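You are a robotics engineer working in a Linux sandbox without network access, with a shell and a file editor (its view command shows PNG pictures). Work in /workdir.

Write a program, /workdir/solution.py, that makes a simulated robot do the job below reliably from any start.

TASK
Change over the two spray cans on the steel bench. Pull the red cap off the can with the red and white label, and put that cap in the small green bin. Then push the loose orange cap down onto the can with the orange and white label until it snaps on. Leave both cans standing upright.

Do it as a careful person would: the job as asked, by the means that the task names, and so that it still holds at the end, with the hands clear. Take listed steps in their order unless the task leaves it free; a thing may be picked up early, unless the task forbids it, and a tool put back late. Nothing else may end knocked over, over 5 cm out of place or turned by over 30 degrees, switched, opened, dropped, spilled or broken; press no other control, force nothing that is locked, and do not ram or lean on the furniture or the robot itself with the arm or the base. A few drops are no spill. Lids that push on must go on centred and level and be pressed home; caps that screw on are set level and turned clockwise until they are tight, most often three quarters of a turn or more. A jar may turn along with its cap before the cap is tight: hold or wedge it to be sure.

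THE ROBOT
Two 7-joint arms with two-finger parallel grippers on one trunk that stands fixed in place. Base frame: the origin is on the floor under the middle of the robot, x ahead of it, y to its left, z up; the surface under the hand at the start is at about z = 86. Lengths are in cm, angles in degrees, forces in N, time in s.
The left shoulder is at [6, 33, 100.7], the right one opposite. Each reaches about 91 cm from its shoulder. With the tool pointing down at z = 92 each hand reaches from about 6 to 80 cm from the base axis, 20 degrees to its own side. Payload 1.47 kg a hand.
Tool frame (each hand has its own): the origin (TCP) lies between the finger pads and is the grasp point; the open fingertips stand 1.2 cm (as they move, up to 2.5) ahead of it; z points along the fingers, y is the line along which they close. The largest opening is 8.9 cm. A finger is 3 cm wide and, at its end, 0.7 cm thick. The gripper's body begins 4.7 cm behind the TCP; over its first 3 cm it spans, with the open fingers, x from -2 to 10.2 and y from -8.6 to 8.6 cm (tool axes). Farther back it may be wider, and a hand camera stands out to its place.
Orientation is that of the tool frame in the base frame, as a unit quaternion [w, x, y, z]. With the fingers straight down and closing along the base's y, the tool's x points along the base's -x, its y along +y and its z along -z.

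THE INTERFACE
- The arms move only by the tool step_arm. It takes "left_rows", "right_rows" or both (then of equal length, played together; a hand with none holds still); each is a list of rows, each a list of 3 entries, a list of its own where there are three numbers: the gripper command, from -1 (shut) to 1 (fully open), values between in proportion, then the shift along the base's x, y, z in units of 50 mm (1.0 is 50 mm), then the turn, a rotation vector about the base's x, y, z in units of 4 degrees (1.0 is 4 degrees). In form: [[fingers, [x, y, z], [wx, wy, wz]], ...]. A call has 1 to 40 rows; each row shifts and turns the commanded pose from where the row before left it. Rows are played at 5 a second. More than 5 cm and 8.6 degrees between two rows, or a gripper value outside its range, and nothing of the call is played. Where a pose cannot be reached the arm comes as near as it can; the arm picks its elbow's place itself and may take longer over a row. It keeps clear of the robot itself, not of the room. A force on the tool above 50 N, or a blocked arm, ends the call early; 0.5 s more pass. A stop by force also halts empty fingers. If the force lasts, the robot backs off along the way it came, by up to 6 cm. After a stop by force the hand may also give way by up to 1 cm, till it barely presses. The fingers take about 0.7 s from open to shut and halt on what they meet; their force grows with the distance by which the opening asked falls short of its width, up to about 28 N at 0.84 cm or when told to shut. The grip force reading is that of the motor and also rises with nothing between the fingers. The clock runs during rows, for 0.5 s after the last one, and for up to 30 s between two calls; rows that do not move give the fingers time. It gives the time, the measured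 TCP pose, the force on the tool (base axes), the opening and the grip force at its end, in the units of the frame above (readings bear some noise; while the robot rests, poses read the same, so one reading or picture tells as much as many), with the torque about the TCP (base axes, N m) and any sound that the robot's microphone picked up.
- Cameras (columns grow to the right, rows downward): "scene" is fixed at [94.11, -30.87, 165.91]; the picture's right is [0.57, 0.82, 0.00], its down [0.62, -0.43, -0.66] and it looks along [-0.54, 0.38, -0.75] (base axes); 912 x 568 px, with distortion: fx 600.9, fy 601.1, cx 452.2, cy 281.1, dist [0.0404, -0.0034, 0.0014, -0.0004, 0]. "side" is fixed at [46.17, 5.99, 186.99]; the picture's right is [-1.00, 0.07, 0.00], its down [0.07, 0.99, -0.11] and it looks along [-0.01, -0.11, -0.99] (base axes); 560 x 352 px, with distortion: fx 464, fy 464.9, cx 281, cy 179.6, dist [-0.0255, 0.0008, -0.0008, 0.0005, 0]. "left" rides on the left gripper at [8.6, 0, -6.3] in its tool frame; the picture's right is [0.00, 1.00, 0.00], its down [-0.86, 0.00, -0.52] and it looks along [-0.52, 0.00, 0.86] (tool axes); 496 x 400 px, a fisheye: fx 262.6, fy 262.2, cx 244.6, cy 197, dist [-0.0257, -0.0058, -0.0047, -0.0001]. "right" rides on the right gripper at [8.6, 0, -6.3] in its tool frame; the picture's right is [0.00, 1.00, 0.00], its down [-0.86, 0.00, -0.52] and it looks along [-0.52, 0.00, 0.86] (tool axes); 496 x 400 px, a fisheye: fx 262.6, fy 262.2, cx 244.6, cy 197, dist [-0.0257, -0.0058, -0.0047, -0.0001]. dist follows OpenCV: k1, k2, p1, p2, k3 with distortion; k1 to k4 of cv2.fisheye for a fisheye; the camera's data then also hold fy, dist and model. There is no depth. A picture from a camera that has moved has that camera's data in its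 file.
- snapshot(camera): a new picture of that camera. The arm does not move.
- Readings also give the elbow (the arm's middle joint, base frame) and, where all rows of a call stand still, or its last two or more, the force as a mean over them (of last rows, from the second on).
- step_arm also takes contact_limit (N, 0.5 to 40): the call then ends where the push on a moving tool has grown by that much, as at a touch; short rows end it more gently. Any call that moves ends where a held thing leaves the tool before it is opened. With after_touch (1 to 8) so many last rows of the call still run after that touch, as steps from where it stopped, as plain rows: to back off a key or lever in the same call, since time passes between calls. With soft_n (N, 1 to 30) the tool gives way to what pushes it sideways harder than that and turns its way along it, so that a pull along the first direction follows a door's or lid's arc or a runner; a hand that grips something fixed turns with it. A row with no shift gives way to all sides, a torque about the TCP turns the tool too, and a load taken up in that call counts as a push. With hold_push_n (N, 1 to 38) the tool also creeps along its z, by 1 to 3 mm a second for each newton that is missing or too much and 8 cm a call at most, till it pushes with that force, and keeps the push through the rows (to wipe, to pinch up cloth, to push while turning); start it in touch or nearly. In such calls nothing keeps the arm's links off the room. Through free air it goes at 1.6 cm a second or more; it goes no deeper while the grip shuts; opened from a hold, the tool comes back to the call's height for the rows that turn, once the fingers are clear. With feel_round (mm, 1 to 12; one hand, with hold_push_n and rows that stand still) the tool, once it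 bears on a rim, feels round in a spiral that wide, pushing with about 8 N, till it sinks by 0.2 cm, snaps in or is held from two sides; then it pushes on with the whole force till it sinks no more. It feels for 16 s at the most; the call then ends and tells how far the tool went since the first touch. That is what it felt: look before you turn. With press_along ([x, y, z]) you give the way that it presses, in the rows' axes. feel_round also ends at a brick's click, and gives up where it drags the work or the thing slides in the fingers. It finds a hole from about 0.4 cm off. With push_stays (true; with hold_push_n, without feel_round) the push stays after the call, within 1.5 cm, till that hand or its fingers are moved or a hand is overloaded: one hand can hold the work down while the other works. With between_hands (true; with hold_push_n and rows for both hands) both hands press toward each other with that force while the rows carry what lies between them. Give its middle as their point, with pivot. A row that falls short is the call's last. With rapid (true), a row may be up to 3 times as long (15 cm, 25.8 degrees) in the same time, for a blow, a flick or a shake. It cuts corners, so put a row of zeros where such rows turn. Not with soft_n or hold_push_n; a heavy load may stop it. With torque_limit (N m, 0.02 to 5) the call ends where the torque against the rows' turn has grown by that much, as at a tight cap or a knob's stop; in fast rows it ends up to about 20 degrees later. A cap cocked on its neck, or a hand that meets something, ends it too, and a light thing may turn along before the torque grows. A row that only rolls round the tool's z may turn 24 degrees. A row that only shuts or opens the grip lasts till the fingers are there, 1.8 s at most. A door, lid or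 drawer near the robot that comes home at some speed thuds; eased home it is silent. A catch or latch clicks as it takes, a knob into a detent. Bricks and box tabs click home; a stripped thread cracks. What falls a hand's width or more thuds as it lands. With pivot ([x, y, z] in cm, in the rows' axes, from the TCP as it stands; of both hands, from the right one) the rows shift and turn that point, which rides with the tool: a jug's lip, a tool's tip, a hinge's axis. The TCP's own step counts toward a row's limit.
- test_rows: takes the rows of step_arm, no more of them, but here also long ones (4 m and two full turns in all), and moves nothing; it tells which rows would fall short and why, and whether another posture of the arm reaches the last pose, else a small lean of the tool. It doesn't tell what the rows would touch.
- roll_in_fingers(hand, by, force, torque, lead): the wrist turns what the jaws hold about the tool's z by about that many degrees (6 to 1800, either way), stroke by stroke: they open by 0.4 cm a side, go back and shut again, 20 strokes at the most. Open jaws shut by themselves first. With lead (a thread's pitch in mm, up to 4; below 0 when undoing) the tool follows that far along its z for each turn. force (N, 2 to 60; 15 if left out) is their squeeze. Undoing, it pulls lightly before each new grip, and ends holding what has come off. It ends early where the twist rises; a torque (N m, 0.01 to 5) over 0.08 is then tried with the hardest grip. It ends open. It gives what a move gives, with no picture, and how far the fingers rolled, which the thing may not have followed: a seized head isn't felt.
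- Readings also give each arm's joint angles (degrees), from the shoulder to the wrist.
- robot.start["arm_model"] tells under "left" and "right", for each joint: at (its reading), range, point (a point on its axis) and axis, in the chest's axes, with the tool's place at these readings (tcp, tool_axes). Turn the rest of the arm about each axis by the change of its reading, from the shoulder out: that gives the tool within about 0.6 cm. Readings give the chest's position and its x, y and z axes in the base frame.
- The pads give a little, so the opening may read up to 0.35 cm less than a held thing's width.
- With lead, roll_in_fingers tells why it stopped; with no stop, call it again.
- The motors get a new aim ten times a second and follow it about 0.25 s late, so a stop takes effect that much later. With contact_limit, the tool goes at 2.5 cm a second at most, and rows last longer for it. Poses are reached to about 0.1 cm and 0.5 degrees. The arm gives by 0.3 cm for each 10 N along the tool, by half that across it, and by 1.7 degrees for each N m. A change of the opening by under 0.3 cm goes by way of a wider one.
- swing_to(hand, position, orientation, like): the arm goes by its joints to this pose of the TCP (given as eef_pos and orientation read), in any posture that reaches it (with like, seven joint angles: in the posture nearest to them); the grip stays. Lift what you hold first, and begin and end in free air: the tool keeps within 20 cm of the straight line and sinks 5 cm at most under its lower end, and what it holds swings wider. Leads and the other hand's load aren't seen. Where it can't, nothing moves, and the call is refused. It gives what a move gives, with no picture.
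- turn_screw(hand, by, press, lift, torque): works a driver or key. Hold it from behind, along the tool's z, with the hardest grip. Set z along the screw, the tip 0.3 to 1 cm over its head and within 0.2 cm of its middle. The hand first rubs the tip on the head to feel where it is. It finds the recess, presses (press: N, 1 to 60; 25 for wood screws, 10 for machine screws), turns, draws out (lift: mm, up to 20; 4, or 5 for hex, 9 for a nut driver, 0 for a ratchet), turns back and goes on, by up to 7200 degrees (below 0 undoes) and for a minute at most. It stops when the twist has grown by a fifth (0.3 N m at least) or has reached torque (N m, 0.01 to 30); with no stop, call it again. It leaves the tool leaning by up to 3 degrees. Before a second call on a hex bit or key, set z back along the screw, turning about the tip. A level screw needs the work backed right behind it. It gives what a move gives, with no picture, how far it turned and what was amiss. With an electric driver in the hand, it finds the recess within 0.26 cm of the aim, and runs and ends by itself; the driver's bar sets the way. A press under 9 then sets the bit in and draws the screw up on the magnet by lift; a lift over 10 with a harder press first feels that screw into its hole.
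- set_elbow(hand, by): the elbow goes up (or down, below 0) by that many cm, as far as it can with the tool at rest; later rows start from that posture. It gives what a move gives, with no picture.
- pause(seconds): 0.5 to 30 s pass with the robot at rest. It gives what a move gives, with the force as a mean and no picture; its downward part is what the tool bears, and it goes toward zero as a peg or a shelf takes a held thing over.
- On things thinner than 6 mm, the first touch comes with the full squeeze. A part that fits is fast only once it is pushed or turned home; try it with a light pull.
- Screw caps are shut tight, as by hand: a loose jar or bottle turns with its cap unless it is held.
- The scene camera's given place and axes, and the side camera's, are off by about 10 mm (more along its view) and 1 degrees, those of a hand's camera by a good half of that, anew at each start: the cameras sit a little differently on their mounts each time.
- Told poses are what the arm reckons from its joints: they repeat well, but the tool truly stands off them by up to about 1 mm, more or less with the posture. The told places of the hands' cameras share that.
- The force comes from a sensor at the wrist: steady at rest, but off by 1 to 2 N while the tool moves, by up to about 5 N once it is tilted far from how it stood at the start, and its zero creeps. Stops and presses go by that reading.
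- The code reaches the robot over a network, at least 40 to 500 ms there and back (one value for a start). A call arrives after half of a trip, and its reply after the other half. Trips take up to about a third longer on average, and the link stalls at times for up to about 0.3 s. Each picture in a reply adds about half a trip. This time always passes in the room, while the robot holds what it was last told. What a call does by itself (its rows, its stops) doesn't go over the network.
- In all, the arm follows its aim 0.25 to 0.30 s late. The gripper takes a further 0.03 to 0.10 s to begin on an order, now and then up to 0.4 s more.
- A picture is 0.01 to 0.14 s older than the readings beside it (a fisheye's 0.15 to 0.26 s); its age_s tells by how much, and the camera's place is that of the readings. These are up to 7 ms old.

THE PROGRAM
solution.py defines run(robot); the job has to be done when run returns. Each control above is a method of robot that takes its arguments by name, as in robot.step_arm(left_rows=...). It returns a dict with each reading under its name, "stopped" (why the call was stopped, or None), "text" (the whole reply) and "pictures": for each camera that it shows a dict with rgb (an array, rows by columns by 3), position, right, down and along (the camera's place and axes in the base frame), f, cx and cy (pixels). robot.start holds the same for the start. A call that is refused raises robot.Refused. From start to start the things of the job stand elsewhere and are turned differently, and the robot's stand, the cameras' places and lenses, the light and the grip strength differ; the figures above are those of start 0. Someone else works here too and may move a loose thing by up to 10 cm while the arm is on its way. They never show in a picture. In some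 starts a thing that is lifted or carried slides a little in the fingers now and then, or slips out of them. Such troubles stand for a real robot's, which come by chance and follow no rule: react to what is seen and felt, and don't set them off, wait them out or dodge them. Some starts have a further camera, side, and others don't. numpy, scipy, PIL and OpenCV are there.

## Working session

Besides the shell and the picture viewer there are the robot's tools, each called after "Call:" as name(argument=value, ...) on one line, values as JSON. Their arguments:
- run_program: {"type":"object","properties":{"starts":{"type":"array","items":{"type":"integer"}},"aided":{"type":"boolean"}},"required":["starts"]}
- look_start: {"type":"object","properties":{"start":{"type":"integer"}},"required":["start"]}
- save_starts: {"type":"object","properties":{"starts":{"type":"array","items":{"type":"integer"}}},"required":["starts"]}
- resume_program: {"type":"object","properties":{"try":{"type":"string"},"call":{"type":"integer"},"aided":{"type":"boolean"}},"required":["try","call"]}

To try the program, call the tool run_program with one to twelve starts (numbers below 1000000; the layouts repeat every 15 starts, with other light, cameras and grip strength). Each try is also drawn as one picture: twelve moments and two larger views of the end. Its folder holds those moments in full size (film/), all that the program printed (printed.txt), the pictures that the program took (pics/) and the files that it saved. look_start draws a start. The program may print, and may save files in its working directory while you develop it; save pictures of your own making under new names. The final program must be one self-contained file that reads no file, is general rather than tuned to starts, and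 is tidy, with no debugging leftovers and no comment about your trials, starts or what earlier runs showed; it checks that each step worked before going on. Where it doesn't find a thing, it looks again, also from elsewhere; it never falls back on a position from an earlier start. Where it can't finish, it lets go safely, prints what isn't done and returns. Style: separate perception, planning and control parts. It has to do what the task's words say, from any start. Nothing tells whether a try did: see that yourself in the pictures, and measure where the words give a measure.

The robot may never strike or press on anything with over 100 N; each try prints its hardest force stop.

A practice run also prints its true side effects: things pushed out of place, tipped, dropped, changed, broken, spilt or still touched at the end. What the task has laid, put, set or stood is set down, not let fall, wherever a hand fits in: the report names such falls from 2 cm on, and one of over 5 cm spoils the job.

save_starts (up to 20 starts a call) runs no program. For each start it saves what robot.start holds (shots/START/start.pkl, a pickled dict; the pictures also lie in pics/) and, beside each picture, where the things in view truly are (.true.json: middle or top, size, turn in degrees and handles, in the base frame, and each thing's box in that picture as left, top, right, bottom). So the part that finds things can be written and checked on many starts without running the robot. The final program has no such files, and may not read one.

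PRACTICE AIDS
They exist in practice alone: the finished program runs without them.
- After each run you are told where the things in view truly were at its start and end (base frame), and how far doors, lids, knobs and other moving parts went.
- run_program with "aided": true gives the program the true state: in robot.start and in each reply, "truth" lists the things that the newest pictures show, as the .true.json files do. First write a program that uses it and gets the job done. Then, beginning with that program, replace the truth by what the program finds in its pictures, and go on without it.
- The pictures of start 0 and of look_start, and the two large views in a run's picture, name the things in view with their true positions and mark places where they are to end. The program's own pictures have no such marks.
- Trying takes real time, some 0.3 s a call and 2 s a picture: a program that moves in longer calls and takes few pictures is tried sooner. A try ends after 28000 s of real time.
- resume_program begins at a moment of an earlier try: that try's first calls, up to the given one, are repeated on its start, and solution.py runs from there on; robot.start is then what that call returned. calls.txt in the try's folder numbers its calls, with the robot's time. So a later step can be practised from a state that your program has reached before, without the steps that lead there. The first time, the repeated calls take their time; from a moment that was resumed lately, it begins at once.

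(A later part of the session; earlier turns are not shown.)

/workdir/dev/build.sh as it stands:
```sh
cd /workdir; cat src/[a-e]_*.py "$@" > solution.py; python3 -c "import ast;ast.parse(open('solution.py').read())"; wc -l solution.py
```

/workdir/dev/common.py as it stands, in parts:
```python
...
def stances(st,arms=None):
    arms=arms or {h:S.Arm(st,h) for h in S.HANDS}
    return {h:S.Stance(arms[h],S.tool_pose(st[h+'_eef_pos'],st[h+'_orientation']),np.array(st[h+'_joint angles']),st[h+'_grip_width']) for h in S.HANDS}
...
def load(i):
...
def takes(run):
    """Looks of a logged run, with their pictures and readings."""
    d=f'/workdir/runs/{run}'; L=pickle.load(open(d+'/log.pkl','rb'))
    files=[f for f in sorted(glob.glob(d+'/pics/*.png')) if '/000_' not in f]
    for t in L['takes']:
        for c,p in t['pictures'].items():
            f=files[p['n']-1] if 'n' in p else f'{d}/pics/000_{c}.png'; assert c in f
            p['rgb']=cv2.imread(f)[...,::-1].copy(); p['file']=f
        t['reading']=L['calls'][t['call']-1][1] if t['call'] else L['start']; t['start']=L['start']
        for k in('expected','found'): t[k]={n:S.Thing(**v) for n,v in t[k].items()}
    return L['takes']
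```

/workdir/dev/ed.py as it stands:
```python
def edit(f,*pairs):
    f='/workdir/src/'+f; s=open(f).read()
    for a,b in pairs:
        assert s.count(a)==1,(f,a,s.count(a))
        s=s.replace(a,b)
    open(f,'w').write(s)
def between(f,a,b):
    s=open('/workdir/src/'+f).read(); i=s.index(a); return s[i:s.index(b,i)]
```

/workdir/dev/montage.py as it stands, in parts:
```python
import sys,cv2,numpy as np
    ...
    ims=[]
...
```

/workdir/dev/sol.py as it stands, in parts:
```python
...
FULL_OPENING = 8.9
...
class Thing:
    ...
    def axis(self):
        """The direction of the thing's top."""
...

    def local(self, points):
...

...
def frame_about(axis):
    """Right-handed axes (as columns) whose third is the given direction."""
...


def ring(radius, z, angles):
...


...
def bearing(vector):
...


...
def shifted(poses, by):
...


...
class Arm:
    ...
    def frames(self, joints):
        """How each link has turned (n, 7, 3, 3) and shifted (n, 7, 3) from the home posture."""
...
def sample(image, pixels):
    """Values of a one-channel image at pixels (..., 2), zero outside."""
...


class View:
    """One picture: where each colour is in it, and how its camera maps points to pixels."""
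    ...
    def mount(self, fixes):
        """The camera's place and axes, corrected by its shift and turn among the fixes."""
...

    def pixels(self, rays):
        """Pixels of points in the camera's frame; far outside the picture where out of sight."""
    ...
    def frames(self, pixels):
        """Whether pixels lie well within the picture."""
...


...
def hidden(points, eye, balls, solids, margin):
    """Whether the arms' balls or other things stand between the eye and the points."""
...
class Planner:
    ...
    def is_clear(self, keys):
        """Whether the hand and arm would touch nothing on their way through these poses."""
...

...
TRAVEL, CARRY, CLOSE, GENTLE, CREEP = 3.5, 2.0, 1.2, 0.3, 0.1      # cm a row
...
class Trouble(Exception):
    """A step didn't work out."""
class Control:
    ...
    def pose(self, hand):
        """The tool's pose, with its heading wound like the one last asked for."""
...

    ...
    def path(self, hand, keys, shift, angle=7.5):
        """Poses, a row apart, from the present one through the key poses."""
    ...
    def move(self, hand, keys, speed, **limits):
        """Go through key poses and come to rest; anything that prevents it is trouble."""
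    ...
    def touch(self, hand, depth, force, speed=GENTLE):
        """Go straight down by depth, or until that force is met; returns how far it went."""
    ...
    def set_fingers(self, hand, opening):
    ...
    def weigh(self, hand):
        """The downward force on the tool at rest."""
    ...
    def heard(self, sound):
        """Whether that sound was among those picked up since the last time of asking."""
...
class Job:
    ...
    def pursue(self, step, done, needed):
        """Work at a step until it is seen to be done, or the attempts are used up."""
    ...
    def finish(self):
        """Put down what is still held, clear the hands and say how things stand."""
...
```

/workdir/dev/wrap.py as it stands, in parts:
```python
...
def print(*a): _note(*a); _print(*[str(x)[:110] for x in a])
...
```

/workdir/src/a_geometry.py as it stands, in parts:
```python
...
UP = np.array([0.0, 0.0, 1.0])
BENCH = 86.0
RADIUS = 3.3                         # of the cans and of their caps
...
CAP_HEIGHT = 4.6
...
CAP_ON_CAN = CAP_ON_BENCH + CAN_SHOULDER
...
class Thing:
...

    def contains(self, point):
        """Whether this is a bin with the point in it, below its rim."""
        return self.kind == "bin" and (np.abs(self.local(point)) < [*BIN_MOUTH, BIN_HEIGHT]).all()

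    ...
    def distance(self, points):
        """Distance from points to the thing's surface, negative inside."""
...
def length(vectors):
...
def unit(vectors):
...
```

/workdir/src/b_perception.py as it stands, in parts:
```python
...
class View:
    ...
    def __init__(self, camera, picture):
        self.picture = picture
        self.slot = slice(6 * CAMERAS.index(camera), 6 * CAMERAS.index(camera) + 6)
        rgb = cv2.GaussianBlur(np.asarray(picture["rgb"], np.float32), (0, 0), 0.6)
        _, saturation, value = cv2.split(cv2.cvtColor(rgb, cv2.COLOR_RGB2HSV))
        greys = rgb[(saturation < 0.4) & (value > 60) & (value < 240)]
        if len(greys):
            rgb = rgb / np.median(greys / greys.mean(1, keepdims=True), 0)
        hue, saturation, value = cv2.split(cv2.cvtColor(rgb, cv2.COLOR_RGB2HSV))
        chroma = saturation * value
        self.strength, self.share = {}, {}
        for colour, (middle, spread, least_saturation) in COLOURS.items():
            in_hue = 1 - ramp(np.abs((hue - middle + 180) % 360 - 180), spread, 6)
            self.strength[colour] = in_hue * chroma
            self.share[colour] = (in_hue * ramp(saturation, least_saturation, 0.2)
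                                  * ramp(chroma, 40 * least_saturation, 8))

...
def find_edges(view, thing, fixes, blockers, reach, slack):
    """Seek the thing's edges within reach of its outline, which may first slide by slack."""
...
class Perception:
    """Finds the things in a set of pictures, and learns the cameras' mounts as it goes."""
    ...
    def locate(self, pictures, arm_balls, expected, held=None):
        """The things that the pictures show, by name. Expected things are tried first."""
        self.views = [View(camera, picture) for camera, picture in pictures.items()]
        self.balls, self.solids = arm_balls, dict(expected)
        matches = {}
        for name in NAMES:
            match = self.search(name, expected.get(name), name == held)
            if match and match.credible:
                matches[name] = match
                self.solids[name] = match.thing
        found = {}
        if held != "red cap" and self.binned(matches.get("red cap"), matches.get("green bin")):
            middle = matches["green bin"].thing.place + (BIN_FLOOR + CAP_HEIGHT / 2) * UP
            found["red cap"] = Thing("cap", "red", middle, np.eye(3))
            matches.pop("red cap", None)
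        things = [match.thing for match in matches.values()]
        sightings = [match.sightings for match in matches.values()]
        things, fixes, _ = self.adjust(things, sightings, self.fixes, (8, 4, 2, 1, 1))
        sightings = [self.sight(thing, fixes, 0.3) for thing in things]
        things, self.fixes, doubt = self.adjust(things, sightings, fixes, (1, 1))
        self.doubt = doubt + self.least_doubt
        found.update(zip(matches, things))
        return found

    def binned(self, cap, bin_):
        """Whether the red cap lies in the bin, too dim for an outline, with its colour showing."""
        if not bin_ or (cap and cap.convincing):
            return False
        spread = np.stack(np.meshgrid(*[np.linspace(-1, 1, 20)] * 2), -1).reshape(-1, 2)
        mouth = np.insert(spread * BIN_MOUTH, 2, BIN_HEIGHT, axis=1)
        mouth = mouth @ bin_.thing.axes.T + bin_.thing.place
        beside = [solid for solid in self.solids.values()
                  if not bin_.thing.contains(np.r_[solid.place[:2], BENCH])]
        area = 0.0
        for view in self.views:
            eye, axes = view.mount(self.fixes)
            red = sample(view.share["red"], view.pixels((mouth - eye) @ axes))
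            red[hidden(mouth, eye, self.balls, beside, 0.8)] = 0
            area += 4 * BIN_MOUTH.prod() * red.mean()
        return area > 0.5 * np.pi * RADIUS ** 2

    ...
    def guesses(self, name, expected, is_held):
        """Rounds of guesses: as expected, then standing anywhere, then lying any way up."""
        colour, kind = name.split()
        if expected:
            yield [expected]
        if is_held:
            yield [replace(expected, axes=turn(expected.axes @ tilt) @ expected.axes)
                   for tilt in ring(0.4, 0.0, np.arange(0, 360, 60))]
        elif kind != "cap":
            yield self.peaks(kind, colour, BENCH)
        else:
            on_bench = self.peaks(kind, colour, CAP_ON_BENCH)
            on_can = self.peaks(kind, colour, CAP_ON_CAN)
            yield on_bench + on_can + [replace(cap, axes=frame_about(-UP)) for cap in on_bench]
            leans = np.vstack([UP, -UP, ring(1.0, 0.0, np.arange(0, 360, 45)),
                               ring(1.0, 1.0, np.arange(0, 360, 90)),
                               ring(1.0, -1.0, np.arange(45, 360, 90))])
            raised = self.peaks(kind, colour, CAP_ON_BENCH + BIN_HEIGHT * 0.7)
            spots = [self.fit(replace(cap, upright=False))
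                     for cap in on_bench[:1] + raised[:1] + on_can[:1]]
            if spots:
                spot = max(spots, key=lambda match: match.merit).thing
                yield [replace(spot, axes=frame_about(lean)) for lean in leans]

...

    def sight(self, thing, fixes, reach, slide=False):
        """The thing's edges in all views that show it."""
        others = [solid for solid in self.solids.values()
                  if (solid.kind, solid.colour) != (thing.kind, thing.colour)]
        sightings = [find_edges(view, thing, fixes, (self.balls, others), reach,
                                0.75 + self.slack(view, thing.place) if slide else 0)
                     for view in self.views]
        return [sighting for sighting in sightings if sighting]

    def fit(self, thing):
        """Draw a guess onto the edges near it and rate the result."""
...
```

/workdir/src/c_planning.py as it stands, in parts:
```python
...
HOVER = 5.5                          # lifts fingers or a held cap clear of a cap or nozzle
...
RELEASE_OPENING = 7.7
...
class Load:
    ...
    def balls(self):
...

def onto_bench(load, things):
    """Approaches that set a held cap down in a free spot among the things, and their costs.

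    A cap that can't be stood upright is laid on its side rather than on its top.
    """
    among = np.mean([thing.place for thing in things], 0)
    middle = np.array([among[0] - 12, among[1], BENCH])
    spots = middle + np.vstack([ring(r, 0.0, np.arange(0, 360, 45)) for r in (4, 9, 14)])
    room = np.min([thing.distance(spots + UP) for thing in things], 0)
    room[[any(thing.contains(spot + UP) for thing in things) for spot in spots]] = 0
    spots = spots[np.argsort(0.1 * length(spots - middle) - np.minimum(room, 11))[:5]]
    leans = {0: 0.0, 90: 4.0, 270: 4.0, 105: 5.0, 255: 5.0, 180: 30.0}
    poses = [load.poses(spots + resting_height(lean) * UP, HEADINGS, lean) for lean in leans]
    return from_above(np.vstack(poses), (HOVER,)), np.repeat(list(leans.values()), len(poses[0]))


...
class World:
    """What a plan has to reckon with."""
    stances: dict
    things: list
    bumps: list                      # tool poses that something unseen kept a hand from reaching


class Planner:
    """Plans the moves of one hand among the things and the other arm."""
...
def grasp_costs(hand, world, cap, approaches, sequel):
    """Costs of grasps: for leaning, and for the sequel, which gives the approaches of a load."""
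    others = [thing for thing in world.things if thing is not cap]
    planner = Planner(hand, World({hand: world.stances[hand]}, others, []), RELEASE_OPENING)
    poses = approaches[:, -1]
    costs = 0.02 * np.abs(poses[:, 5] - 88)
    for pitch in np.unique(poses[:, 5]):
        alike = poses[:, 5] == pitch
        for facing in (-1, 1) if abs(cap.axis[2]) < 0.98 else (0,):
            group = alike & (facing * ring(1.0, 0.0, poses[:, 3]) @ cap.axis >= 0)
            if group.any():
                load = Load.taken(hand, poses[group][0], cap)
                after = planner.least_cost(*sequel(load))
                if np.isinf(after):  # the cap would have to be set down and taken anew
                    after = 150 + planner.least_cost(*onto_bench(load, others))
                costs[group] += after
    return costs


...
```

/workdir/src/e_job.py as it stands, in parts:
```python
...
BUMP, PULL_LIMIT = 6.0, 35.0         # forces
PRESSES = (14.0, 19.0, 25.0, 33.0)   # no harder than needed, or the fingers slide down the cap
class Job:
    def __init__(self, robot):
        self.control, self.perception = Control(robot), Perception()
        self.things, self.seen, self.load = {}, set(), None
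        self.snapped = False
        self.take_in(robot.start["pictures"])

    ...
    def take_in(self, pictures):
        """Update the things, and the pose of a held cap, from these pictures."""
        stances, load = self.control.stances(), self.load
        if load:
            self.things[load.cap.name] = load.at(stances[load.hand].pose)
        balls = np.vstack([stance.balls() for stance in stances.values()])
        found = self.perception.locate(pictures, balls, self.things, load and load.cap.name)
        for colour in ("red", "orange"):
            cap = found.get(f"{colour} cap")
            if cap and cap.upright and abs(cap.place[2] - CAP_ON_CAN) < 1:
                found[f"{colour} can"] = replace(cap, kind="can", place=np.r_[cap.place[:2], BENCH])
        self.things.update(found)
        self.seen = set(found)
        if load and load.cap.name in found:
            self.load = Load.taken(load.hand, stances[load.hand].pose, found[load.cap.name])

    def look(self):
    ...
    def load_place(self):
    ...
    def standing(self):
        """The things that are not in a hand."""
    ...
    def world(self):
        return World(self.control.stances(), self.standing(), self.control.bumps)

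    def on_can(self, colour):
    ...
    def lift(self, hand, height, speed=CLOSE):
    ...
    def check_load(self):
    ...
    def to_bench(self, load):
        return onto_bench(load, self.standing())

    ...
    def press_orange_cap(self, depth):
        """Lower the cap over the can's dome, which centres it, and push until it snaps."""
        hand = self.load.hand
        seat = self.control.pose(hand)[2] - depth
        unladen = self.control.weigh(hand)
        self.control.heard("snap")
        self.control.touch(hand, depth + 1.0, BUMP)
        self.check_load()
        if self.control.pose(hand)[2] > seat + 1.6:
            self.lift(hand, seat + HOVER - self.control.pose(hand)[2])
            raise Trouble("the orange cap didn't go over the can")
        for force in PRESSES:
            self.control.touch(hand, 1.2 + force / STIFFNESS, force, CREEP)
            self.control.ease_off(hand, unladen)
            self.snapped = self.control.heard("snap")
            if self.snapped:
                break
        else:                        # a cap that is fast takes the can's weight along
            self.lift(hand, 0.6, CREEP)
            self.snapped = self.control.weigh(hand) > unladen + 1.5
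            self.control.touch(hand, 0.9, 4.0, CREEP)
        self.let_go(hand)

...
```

```bash
cd /workdir; cat > dev/oc.sh <<'EOF'
sed 's/| rcap[^|]*//; s/| gbin.*//; s/J \[[^]]*\]//; s/limNone//; s/  */ /g' /workdir/runs/$1/detail.txt | grep -v ' n3 ' | cut -c1-120 | sed -n "${2:-1},${3:-60}p"
EOF
bash dev/oc.sh 013_start1 1 45; echo; bash dev/oc.sh 013_start3 9 20; echo;  bash dev/oc.sh 013_start12 9 56
```

```text
 LOOK0 1.1s | ocap [36.7 0.2 88.3] e0.35 
 t6.6 r n22 [ 53.9 -36.9 116. 54.9 -0.1 45. ] F [0.0, 0.5, -0.1] w 8.88 
 t12.1 l n22 [ 54. 37. 115.9 -55.3 0.1 45. ] F [0.0, -0.1, 0.1] w 8.88 
 LOOK1 0.3s | ocap [37. -0.1 88.3] e24.47 
 t23.6 l n23 [ 37.2 1. 100.9 -96.5 -0. 38.2] F [0.0, -0.1, -0.1] w 8.88 
 LOOK2 0.3s | ocap [37. -0. 88.3] e0.02 
 t27.5 l n6 lim6.0 [ 37.2 1.1 95.5 -96.5 -0. 38.2] F [0.1, 0.1, -0.1] w 8.88 
 LOOK3 0.2s | ocap [37. -0. 88.3] e0.03 
 t31.5 l n6 lim6.0 [ 37.2 1.1 89.9 -96.6 -0.4 37.7] F [0.0, -0.1, 0.0] w 8.88 
 LOOK4 0.3s | ocap [37. -0. 88.3] e0.04 
 t37.0 l n11 [ 37.1 1.1 101. -96.7 0. 37.4] F [-0.1, 0.2, -0.2] w 6.56 
 LOOK5 0.3s | ocap [37. -0.1 99.3] ax[-0. -0.01 1. ] e0.08 
 t43.9 l n17 [ 38.9 5.4 96. -140. 0.1 127.1] F [0.2, 0.0, -0.3] w 6.56 
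 LOOK6 0.3s | ocap [40.1 6.5 94.7] ax[-0.76 -0.65 0.02] e0.11 
 t47.1 l n2 [ 39. 5.5 96.1 -139.8 0.1 126.9] F [0.1, 0.2, -0.3] w 6.56 
 t52.0 l n20 lim4.0 [ 39.1 5.5 90.4 -139.8 0.1 126.9] F [0.0, 0.0, 0.4] w 6.56 {'stopped': 'stopped in row 20 (left hand
 t56.6 l n6 [ 39. 5.6 96.1 -139.8 0.1 126.9] F [0.1, 0.1, -0.2] w 7.64 
SCENE side
 t63.8 l n23 [ 54. 36.9 116. -55.1 0.2 45.1] F [0.2, 0.0, 0.0] w 8.84 
 LOOK7 0.3s | ocap [40.8 5.8 89.3] ax[-0.75 -0.66 0.02] e0.10 
 t78.9 l n19 [ 40.8 5.8 100.4 -138.6 0.1 90.1] F [-0.1, 0.0, -0.1] w 8.84 
 LOOK8 0.3s | ocap [40.8 5.8 89.2] ax[-0.75 -0.66 0.02] e0.13 
 t83.0 l n6 lim6.0 [ 40.8 5.8 94.7 -138.6 0.1 90.1] F [0.0, -0.1, 0.0] w 8.84 
 LOOK9 0.3s | ocap [40.8 5.9 89.2] ax[-0.76 -0.65 0.02] e0.13 
 t87.2 l n6 lim6.0 [ 40.8 5.9 89.2 -138.7 -0.5 89.6] F [0.0, -0.1, 0.1] w 8.84 
 LOOK10 0.3s | ocap [40.8 5.9 89.2] ax[-0.76 -0.65 -0.02] e0.17 
 t92.7 l n11 [ 40.8 5.9 100.2 -138.7 -0.4 89.7] F [-0.1, 0.0, -0.2] w 6.48 
 LOOK11 0.3s | ocap [ 40.7 5.9 100.2] ax[-0.76 -0.65 -0.01] e0.13 
SCENE trouble no clear way was found
 LOOK12 0.3s | ocap [ 40.7 5.9 100.2] ax[-0.76 -0.65 -0.01] e0.13 
 LOOK13 0.3s | ocap [ 40.7 5.9 100.2] ax[-0.76 -0.65 -0.01] e0.13 
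 t104.1 l n24 [ 50.6 -10.3 106.8 -59.9 0. -0.7] F [0.0, 0.3, -0.1] w 6.48 
 LOOK14 0.3s | ocap [ 50.6 -10.3 106.8] ax[-0.01 -0.01 1. ] e0.11 
 t107.5 l n2 [ 50.5 -10.4 106.8 -59.9 0. -0.7] F [0.0, 0.3, 0.0] w 6.48 
 t113.6 l n22 lim6.0 [ 50.5 -10.4 101.4 -59.9 -0.1 -0.9] F [-0.4, 0.8, 1.1] w 6.48 {'stopped': 'stopped in row 21 (left 
 t118.2 l n21 lim14.0 [ 50.6 -10.4 101.3 -59.9 -0.1 -1.5] F [0.1, 0.6, 0.7] w 6.48 {'stopped': 'stopped in row 13 (left 
 t122.7 l n6 [ 50.5 -10.4 106.8 -59.8 -0.2 -0.8] F [0.2, 0.2, 0.0] w 7.76 
 t129.6 l n22 [ 54. 37. 116. -55.3 0. 44.9] F [0.2, 0.1, 0.1] w 8.84 
 LOOK15 0.3s | ocap [ 50.5 -10.5 101.2] ax[-0.01 0. 1. ] e0.17 
 LOOK16 0.3s | ocap [ 50.6 -10.5 101.3] ax[-0.01 0.01 1. ] e0.17 
Not done: the red cap is not in the bin.

 t36.7 r n6 lim6.0 [ 40.8 5.2 90. -12.3 0.2 38.1] F [-0.3, 0.1, -0.1] w 8.88 
 LOOK4 1.2s | ocap [41.8 4.9 88.3] e0.17 
 t43.7 r n11 [ 40.8 5.2 101. -12.2 -0.2 38.1] F [-0.1, 0.1, -0.4] w 6.49 
 LOOK5 0.3s | ocap [41.8 4.8 99.2] ax[0.02 0.07 1. ] e0.28 
 t51.8 r n19 [ 26.6 8.6 95.9 -30.3 0.1 127.9] F [0.2, 0.1, 0.1] w 6.49 
 LOOK6 0.3s | ocap [24.8 9.5 94.7] ax[ 0.86 -0.51 0.02] e0.26 
 t55.8 r n2 [ 26.8 8.5 96. -29.7 0.3 127.7] F [0.2, 0.2, 0.0] w 6.49 
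 t60.5 r n20 lim4.0 [ 26.8 8.5 90.2 -29.9 0.2 127.8] F [0.3, 0.1, -0.1] w 6.49 
 t65.3 r n6 [ 26.8 8.4 96. -29.8 -0.2 127.8] F [0.3, 0.1, 0.2] w 7.68 
SCENE side
 t74.4 r n31 [ 53.9 -43. 122. 55.2 -0.2 45.2] F [0.3, 0.3, -0.4] w 8.88 
 LOOK7 1.1s 

 t38.3 l n6 lim6.0 [ 32.2 -9. 90. -94.9 0.1 38.1] F [-0.3, 0.8, 2.0] w 8.89 
 LOOK4 0.3s | ocap [ 32. -10. 88.3] e0.03 
 t45.5 l n11 [ 32.2 -9. 101. -94.9 0.2 38.1] F [-0.6, 0.7, 1.7] w 6.54 
 LOOK5 0.3s | ocap [ 32.1 -10. 99.2] ax[0.02 0.01 1. ] e0.12 
 t54.5 l n17 [ 33.7 7.8 95.9 -120. -0. 128.3] F [-0.8, 1.0, -1.3] w 6.54 
 LOOK6 0.3s | ocap [34.6 9.3 94.8] ax[-0.5 -0.87 -0.02] e0.10 
 t59.8 l n2 [ 33.8 7.9 95.9 -120.1 -0. 129. ] F [-1.0, 1.2, -1.3] w 6.54 
 t64.9 l n20 lim4.0 [ 33.8 7.9 90.4 -120.1 -0. 129. ] F [-0.4, 1.2, -0.4] w 6.54 {'stopped': 'stopped in row 20 (left ha
 t70.1 l n6 [ 33.8 8. 95.9 -120.1 -0. 129. ] F [-0.6, 1.3, -1.1] w 7.66 
SCENE side
 t77.3 l n20 [ 54. 37. 116. -55. -0.3 45.3] F [-0.3, 1.2, 0.8] w 8.89 
 LOOK7 0.3s | ocap [36.4 8.4 89.2] ax[-0.5 -0.87 -0.02] e0.08 
 t94.4 l n21 [ 37.1 9.5 100.9 -120.1 0.3 29.9] F [-1.3, 0.7, 2.9] w 8.89 
 LOOK8 0.3s | ocap [36.4 8.5 89.1] ax[-0.5 -0.87 -0.03] e0.18 
 t100.1 l n6 lim6.0 [ 37. 9.5 95.3 -120.1 -0.4 29.8] F [-1.7, 0.6, 2.4] w 8.89 
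 LOOK9 0.3s | ocap [36.4 8.4 89.1] ax[-0.5 -0.87 -0.03] e0.21 
 t105.8 l n6 lim6.0 [ 37. 9.5 89.8 -119.4 0.4 29.9] F [-1.1, 0.8, 2.7] w 8.89 
 LOOK10 0.2s | ocap [36.4 8.4 89.1] ax[-0.5 -0.87 -0.03] e0.18 
 t113.1 l n11 [ 37. 9.5 100.8 -120. 0.3 30. ] F [-1.3, 0.3, 2.5] w 6.54 
 LOOK11 0.3s | ocap [ 36.3 8.4 100.2] ax[-0.5 -0.87 -0.01] e0.12 
 t121.9 l n16 [ 29.9 -0.9 95.1 -150. 0.2 119.5] F [-0.1, 1.5, -1.2] w 6.54 
 LOOK12 0.3s | ocap [30.4 -0.7 93.7] ax[-0. -0. -1.] e0.18 
 t127.1 l n2 [ 30.1 -0.8 95.2 -150. 0.2 119.5] F [-0.4, 2.0, -0.9] w 6.54 
 t132.2 l n20 lim4.0 [ 30.1 -0.9 89.5 -150. 0.2 119.5] F [-0.2, 1.6, -0.2] w 6.54 {'stopped': 'stopped in row 20 (left h
 t137.4 l n6 [ 30.1 -0.8 95.3 -150. -0. 119.4] F [0.0, 1.2, -0.9] w 7.63 
SCENE down
 t145.0 l n22 [ 54.1 37. 116. -55. -0. 45.1] F [0.1, 1.2, 1.1] w 8.86 
 LOOK13 0.4s | ocap [30.5 -0.6 88.3] e30.54 
 t156.3 r n24 [ 30.6 -0.6 100. 132.7 -0.2 90.2] F [-0.1, -0.2, 0.3] w 8.89 
 LOOK14 0.3s | ocap [30.8 -0.6 88.3] e0.21 
 t162.0 r n6 lim6.0 [ 30.8 -0.6 94.6 132.7 0.3 90. ] F [-0.1, -0.3, -0.1] w 8.89 
 LOOK15 0.3s | ocap [30.8 -0.6 88.3] e0.21 
 t167.8 r n6 lim6.0 [ 30.8 -0.6 89. 132.7 0.3 90. ] F [-0.2, 0.2, 0.2] w 8.89 
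 LOOK16 0.2s | ocap [30.8 -0.6 88.3] e0.20 
 t175.0 r n11 [ 30.8 -0.6 100.1 132.6 0. 89.9] F [-0.2, 0.0, 0.1] w 6.54 
 LOOK17 0.2s | ocap [30.9 -0.5 99.4] ax[ 0.01 -0.01 1. ] e0.24 
 t184.0 r n17 [ 45.8 -9.9 107.5 110. -0.3 90.6] F [-0.1, -0.2, 0.3] w 6.54 
 LOOK18 0.2s | ocap [ 45.9 -9.8 106.9] ax[-0.01 0.03 1. ] e0.29 
 t189.2 r n2 [ 45.8 -10. 107.4 110. 0.3 89.1] F [-0.2, -0.3, 0.2] w 6.54 
 t193.5 r n22 lim6.0 [ 45.8 -10. 105.2 110. 0.3 89.2] F [-0.1, -0.6, 1.2] w 6.54 {'stopped': 'stopped in row 10 (right h
Trying again: the orange cap didn't go over the can.
 LOOK19 0.2s | ocap [ 45.9 -9.9 106.7] ax[0.01 0.01 1. ] e0.25 
 LOOK20 0.2s | ocap [ 45.9 -9.9 106.7] ax[0.01 0.01 1. ] e0.26 
 t205.1 r n5 [ 45.8 -10. 107.5 109.9 -0.2 88.6] F [0.1, -0.1, 0.2] w 6.54 
 LOOK21 0.3s | ocap [ 45.9 -9.9 106.9] ax[ 0. -0. 1.] e0.21 
 t210.2 r n2 [ 45.8 -10. 107.5 109.9 -0.2 88.6] F [0.2, -0.3, 0.1] w 6.54 
 t214.6 r n22 lim6.0 [ 45.9 -10. 105.2 109.9 -0.2 88.6] F [-0.6, -0.4, 1.2] w 6.54 {'stopped': 'stopped in row 10 (right
Trying again: the orange cap didn't go over the can.
```

```bash
cd /workdir/dev; cat > hollow.py <<'EOF'
from common import *
from dataclasses import replace
rows=[]
for run in sys.argv[2:]:
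    tk=takes(run)
    for k,t in enumerate(tk[:28]):
        c=t['found'].get('orange cap')
        if c is None or abs(c.axis[2])<0.9: continue
        down=(run=='010_start1011' and 17<=k<=21) or (run=='013_start12' and k>=12)
        c=replace(c,axes=S.frame_about(c.axis*np.sign(c.axis[2])))
        others=[x for n,x in {**t['expected'],**t['found']}.items() if n!='orange cap']
        for cam,p in t['pictures'].items():
            v=S.View(cam,p); eye,ax=v.mount(t['fixes']); e=c.local(eye); b=S.bearing(e)
            top=np.vstack([S.ring(r,2.3,np.arange(0,360,s)) for r,s in ((0.8,60),(1.6,30),(2.3,20))])
            wall=np.vstack([S.ring(3.3,z,b+np.arange(-50,51,10)) for z in (-0.6,0.2,1.0)])
            out=[]
            for pts in (top,wall):
                w=pts@c.axes.T+c.place; px=v.pixels((w-eye)@ax); ok=v.frames(px)&~S.hidden(w,eye,t['balls'],others,0.3)
                rgb=np.stack([S.sample(np.ascontiguousarray(p['rgb'][...,i]).astype(np.float32),px) for i in range(3)],-1); out.append((rgb,ok))
            rows.append(dict(run=run,k=k,cam=cam,down=down,held=t['held']=='orange cap',e=e,scale=p['f']/np.linalg.norm(e),top=out[0],wall=out[1]))
pickle.dump(rows,open(sys.argv[1],'wb'))
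EOF
python3 hollow.py /tmp/h1.pkl $(cd ../runs; ls -d 010_* 013_*) & python3 hollow.py /tmp/h2.pkl $(cd ../runs; ls -d 012_* 009_*); wait
cat > hollow2.py <<'EOF'
from common import *
rows=sum([pickle.load(open(f,'rb')) for f in glob.glob('/tmp/h?.pkl')],[])
from collections import defaultdict
G=defaultdict(list); per=defaultdict(list)
for r in rows:
    (T,a),(W,b)=r['top'],r['wall']; e=r['e']; d=np.linalg.norm(e)
    if a.mean()<0.6 or b.mean()<0.5 or (e[2]-2.3)/d<0.25 or (np.hypot(*e[:2])-3.3)/d<0.3: continue
    f=np.log(np.median(T[a,0])/np.median(W[b,0]))
    per[r['down'],r['held'],d<20].append(f); G[r['run'],r['k'],r['down'],r['held']].append(f)
for k in sorted(per): print('down,held,near',k,len(per[k]),np.percentile(per[k],[0,2,10,50,90,98,100]))
for dn in (0,1):
  for h in (0,1):
    x=sorted((round(float(np.mean(v)),2),len(v),k[0][9:],k[1]) for k,v in G.items() if k[2]==dn and k[3]==h); print(dn,h,len(x),x[:8] if not dn else x)
EOF
python3 hollow2.py
```

```text
down,held,near (False, False, np.False_) 1154 [-0.18  0.3   0.4   0.59  0.74  0.9   1.09]
down,held,near (False, False, np.True_) 61 [-0.26 -0.21 -0.17  0.28  0.49  0.78  0.89]
down,held,near (False, True, np.False_) 71 [-0.57 -0.56 -0.48 -0.1   0.38  0.63  0.69]
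down,held,near (False, True, np.True_) 58 [-0.47 -0.46 -0.41 -0.28  0.07  0.1   0.12]
down,held,near (True, False, np.False_) 13 [-0.52 -0.49 -0.38 -0.07  0.    0.02  0.02]
down,held,near (True, False, np.True_) 4 [-0.39 -0.39 -0.39 -0.37 -0.2  -0.15 -0.13]
down,held,near (True, True, np.False_) 3 [-0.65 -0.65 -0.63 -0.52 -0.3  -0.26 -0.25]
down,held,near (True, True, np.True_) 11 [-0.65 -0.65 -0.63 -0.61 -0.59 -0.57 -0.57]
0 0 598 [(-0.26, 1, '2720', 15), (-0.21, 1, '20', 15), (-0.21, 1, '7', 15), (-0.19, 1, '2', 15), (-0.17, 1, '1006', 15), (-0.17, 1, '1009', 15), (-0.16, 1, '2114', 15), (-0.15, 1, '1011', 15)]
0 1 71 [(-0.51, 2, '2', 16), (-0.51, 3, '7', 16), (-0.49, 2, '2720', 16), (-0.46, 2, '20', 16), (-0.45, 1, '8', 17), (-0.43, 2, '11', 17), (-0.42, 2, '2', 17), (-0.41, 1, '2720', 17)]
1 0 8 [(-0.52, 1, '1011', 20), (-0.39, 2, '1011', 19), (-0.33, 2, '12', 16), (-0.27, 2, '12', 15), (-0.17, 3, '1011', 18), (-0.04, 2, '1011', 17), (-0.04, 2, '12', 14), (-0.01, 3, '12', 13)]
1 1 13 [(-0.65, 1, '1011', 21), (-0.65, 1, '12', 25), (-0.63, 1, '12', 21), (-0.62, 1, '12', 20), (-0.61, 1, '12', 19), (-0.61, 1, '12', 22), (-0.61, 1, '12', 23), (-0.6, 1, '12', 26), (-0.6, 1, '12', 27), (-0.59, 1, '12', 18), (-0.59, 1, '12', 24), (-0.54, 2, '12', 17), (-0.25, 1, '12', 12)]
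```

```bash
cd /workdir/dev; python3 v4.py 013_start1 "orange cap" 7 8 14 >/dev/null; cp v.png v_a.png;  python3 v4.py 013_start12 "orange cap" 7 18 > /dev/null; cp v.png v_b.png; python3 v4.py 012_start2720 "orange cap" 17 > /dev/null; python3 -c "
import cv2,numpy as np
cv2.imwrite('v.png',cv2.resize(np.vstack([cv2.imread(f) for f in ('v_a.png','v_b.png','v.png')]),None,fx=.62,fy=.62,interpolation=cv2.INTER_AREA))"
```

```text
(no output)
```

View /workdir/dev/v.png

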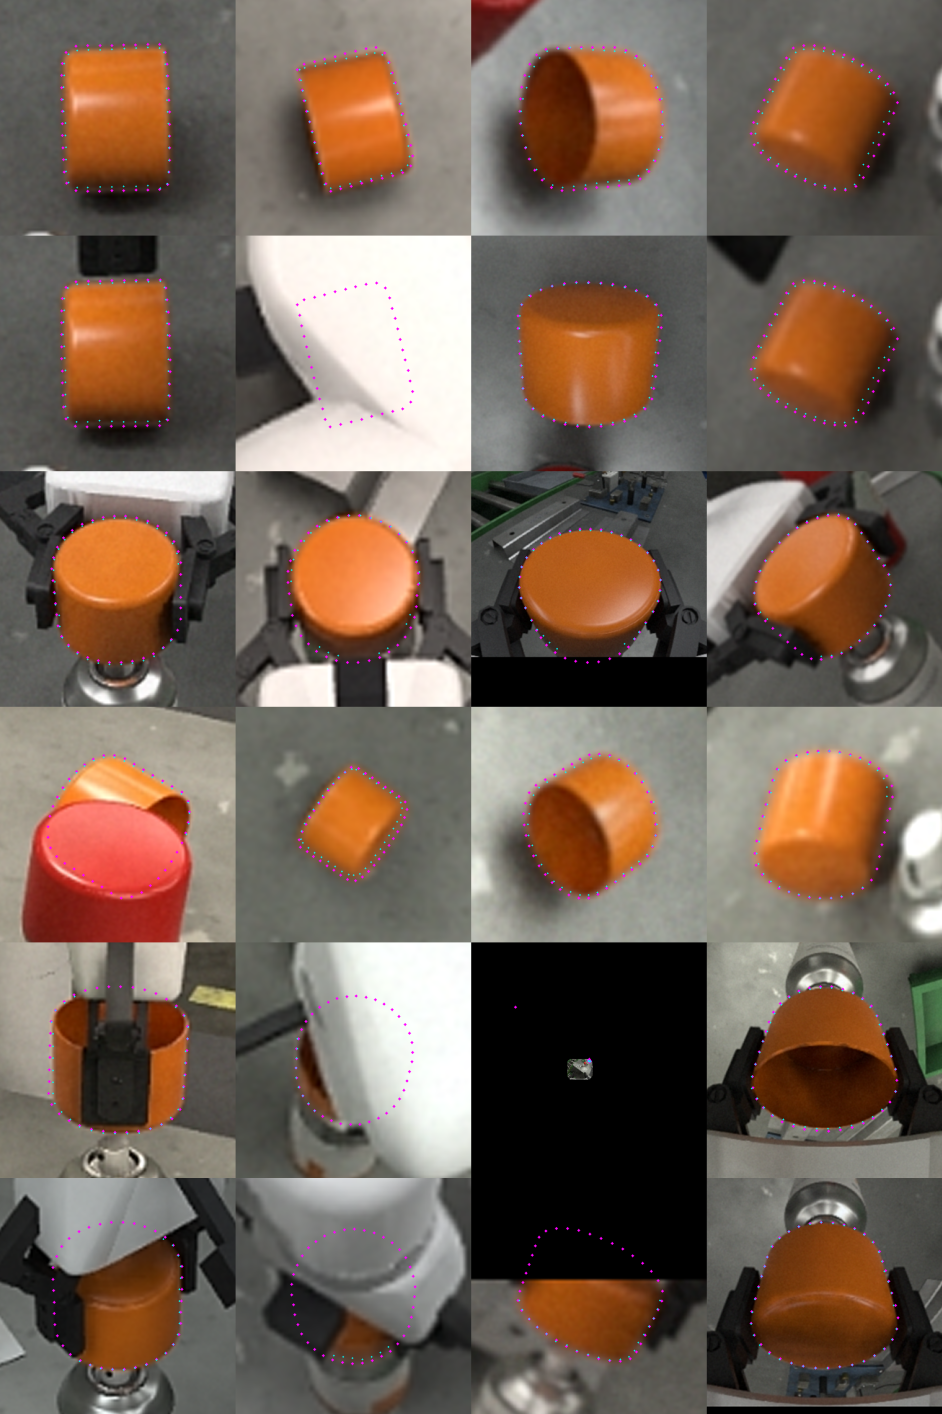

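```bash
cd /workdir && python3 - <<'EOF'
import sys; sys.path.insert(0,'dev')
from ed import *
edit('a_geometry.py',
('''    def contains(self, point):''','''    def upturned(self):
        return replace(self, axes=self.axes * [1, -1, -1])

    def contains(self, point):'''))
edit('b_perception.py',
('''        chroma = saturation * value
        self.strength, self.share = {}, {}
''','''        chroma = saturation * value
        self.brightness, self.strength, self.share = value, {}, {}
'''),
('''            if match and match.credible:
                matches[name] = match
''','''            if match and match.credible:
                if name == "orange cap" and self.upturned(match.thing, expected.get(name)):
                    match = self.fit(match.thing.upturned())
                matches[name] = match
'''),
('''    def binned(self, cap, bin_):''','''    def upturned(self, cap, expected):
        """Whether the end taken for a cap's top is the open one, which is dark for its slant."""
        closed = 0.1 * cap.axis @ (expected.axis if expected else UP)
        shaded = (length(self.balls[:, :3] - cap.place - 11 * UP) < self.balls[:, 3] + 7).any()
        for view in () if shaded else self.views:
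            eye, axes = view.mount(self.fixes)
            toward = unit(cap.local(eye))
            end = np.sign(toward[2])
            face = [ring(r, end * CAP_HEIGHT / 2, np.arange(0, 360, 30)) for r in (1.2, 1.8, 2.3)]
            wall = [ring(RADIUS, end * z, bearing(toward) + np.linspace(-50, 50, 12))
                    for z in (-0.6, 0.2, 1.0)]
            points = np.vstack(face + wall) @ cap.axes.T + cap.place
            pixels = view.pixels((points - eye) @ axes)
            lost = ~view.frames(pixels) | hidden(points, eye, self.balls, self.others(cap), 0.3)
            if 0.3 < abs(toward[2]) < 0.93 and lost.mean() < 0.15:
                face, wall = np.median(sample(view.brightness, pixels).reshape(2, -1), 1) + 1
                closed += end * (np.log(face / wall) + 0.36 - 0.58 * end * cap.axis[2])
        return closed < 0

    def binned(self, cap, bin_):'''),
('''[replace(cap, axes=frame_about(-UP)) for cap in on_bench]''','''[cap.upturned() for cap in on_bench]'''),
(between('b_perception.py','    def sight(self','                                0.75 + self.slack'),
'''    def others(self, thing):
        return [solid for solid in self.solids.values() if solid.name != thing.name]

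    def sight(self, thing, fixes, reach, slide=False):
        """The thing's edges in all views that show it."""
        sightings = [find_edges(view, thing, fixes, (self.balls, self.others(thing)), reach,
'''))
edit('c_planning.py',
(between('c_planning.py','def onto_bench(','    leans = {0: 0.0'),
'''def onto_bench(load, things, area):
    """Approaches that set a held cap down in a free spot of that area, and their costs.

    A cap that can't be stood upright is laid on its side rather than on its top.
    """
    grid = np.array(list(itertools.product(*np.linspace(*area, 9).T[:2], [BENCH])))
    merit = np.min([thing.distance(grid + UP) for thing in things], 0, initial=12) - 0.1 * grid[:, 0]
    merit[[any(thing.contains(spot + UP) for thing in things) for spot in grid]] = -50
    spots = np.zeros((0, 3))
    while len(spots) < 5:
        spots = np.vstack([spots, grid[merit.argmax()]])
        merit[length(grid - spots[-1]) < 5] -= 4
'''),
('''    bumps: list                      # tool poses that something unseen kept a hand from reaching
''','''    bumps: list                      # tool poses that something unseen kept a hand from reaching
    area: tuple                      # corners of the part of the bench that things have stood on
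'''),
('''    planner = Planner(hand, World({hand: world.stances[hand]}, others, []), RELEASE_OPENING)
''','''    alone = World({hand: world.stances[hand]}, others, [], world.area)
    planner = Planner(hand, alone, RELEASE_OPENING)
'''),
('onto_bench(load, others))','onto_bench(load, others, world.area))'))
edit('e_job.py',
('''        self.things, self.seen, self.load = {}, set(), None
''','''        self.things, self.first_places, self.seen, self.load = {}, {}, set(), None
'''),
('''        self.things.update(found)
''','''        self.things.update(found)
        self.first_places = {name: thing.place for name, thing in found.items()} | self.first_places
'''),
('''        return World(self.control.stances(), self.standing(), self.control.bumps)
''','''        places = np.reshape(list(self.first_places.values()), (-1, 3))
        area = places.min(0, initial=np.inf), places.max(0, initial=-np.inf)
        return World(self.control.stances(), self.standing(), self.control.bumps, area)
'''),
('onto_bench(load, self.standing())','onto_bench(load, self.standing(), self.world().area)'),
(between('e_job.py','        seat = self.control.pose(hand)[2] - depth\n','        for force in PRESSES'),
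'''        unladen = self.control.weigh(hand)
        self.control.heard("snap")
        sunk = self.control.touch(hand, depth + 1.0, BUMP)
        self.check_load()
        if sunk < depth - 1.6:       # the cap has slid down in the fingers, or is held up
            self.look()
        off = self.load_place() - [*self.things["orange can"].place[:2], CAP_ON_CAN]
        if off[2] > 1.6:
            self.lift(hand, HOVER - off[2])
            if off[2] > 2.4 and length(off[:2]) < 1:     # its closed end has met the nozzle
                self.load.cap = self.load.cap.upturned()
            raise Trouble("the orange cap didn't go over the can")
'''))
EOF
python3 --version; cd dev; cat > updown.py <<'EOF'
from common import *
import re,textwrap,inspect
src=textwrap.dedent(inspect.getsource(S.Perception.upturned)).replace('return closed < 0','return None if shaded else terms').replace('closed += ','terms += [').replace('cap.axis[2])\n','cap.axis[2])]\n').replace('    shaded =','    terms=[]\n    shaded =')
exec(src,S.__dict__)
allv=[]
for run in sys.argv[1:]:
    tk=takes(run); o=''
    for k,t in enumerate(tk[:40]):
        c=t['found'].get('orange cap')
        if c is None: continue
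        P=S.Perception(); P.fixes=t['fixes']; P.views=[S.View(a,p) for a,p in t['pictures'].items()]; P.balls=t['balls']; P.solids={**t['expected'],**t['found']}
        v=S.upturned(P,c,None)
        if v:
            if c.axis[2]<0.9 or np.mean(v)<0.1: o+=f' | {k} z{c.place[2]:.0f} az{c.axis[2]:.1f} {np.array(v)}'
            else: allv.append(np.mean(v))
    if o: print(run,o)
print(len(allv),np.percentile(allv,[0,1,5,50,100]))
EOF
python3 updown.py $(cd ../runs; ls -d 010_* 013_*) > /tmp/r1.txt & python3 updown.py $(cd ../runs; ls -d 012_* 009_*); wait; cat /tmp/r1.txt
```

```text
Python 3.13.15
009_start11  | 10 z88 az1.0 [0.09 0.1 ]
009_start16  | 10 z88 az1.0 [0.11 0.09]
266 [0.11 0.14 0.19 0.39 0.7 ]
010_start1011  | 17 z88 az-1.0 [0.28 0.24]
013_start1  | 7 z89 az0.0 [0.45]
013_start12  | 7 z89 az-0.0 [0.21 0.03] | 13 z88 az1.0 [-0.21 -0.25 -0.21]
159 [0.1  0.16 0.23 0.38 0.74]
```

```bash
cd /workdir; python3 - <<'EOF'
import sys; sys.path.insert(0,'dev')
from ed import *
edit('b_perception.py',('+ 0.36 - 0.58 * end','+ 0.45 - 0.6 * end'),('closed = 0.1 * cap.axis @','closed = 0.02 + 0.1 * cap.axis @'))
EOF
cat > dev/scen_drop.py <<'EOF'


# ---- development scenario: the robot lets the orange cap fall near the can, then has to recover ----
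def run(robot):
    job = Job(robot)
    rng = np.random.default_rng(int(abs(robot.start["left_eef_pos"][0]) * 1000))
    press, left = job.press_orange_cap, [3]
    def clumsy(depth):
        if not left[0]:
            return press(depth)
        left[0] -= 1
        hand = job.load.hand
        pose = job.control.pose(hand)
        goal = shifted(pose, ring(rng.uniform(7.5, 10), 1.5, [rng.uniform(20, 120)])[0])
        goal[5] += rng.uniform(25, 60) * (-1 if pose[5] > 60 else 1)
        if job.planner(hand).is_clear([shifted(pose, 4 * UP), shifted(goal, 3 * UP)]):
            job.control.move(hand, [shifted(pose, 4 * UP), shifted(goal, 3 * UP)], CARRY)
        job.control.set_fingers(hand, FULL_OPENING)
        raise Trouble("SCENE drop")
    job.press_orange_cap = clumsy
    survey, misses = job.survey, [0]
    def counted(hands, needed):
        if misses[0] > 0 and "orange cap" in needed:
            raise SystemExit
        try:
            survey(hands, needed)
        except Trouble as t:
            misses[0] += "sight" in str(t) and len(hands) == 2
            raise
    job.survey = counted
    try:
        job.pursue(job.cap_orange_can, job.orange_done, {"orange cap", "orange can"})
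    except SystemExit:
        pass
    job.finish()
EOF
bash dev/build.sh dev/scen_drop.py dev/wrap.py
```

```text
1622 solution.py
```

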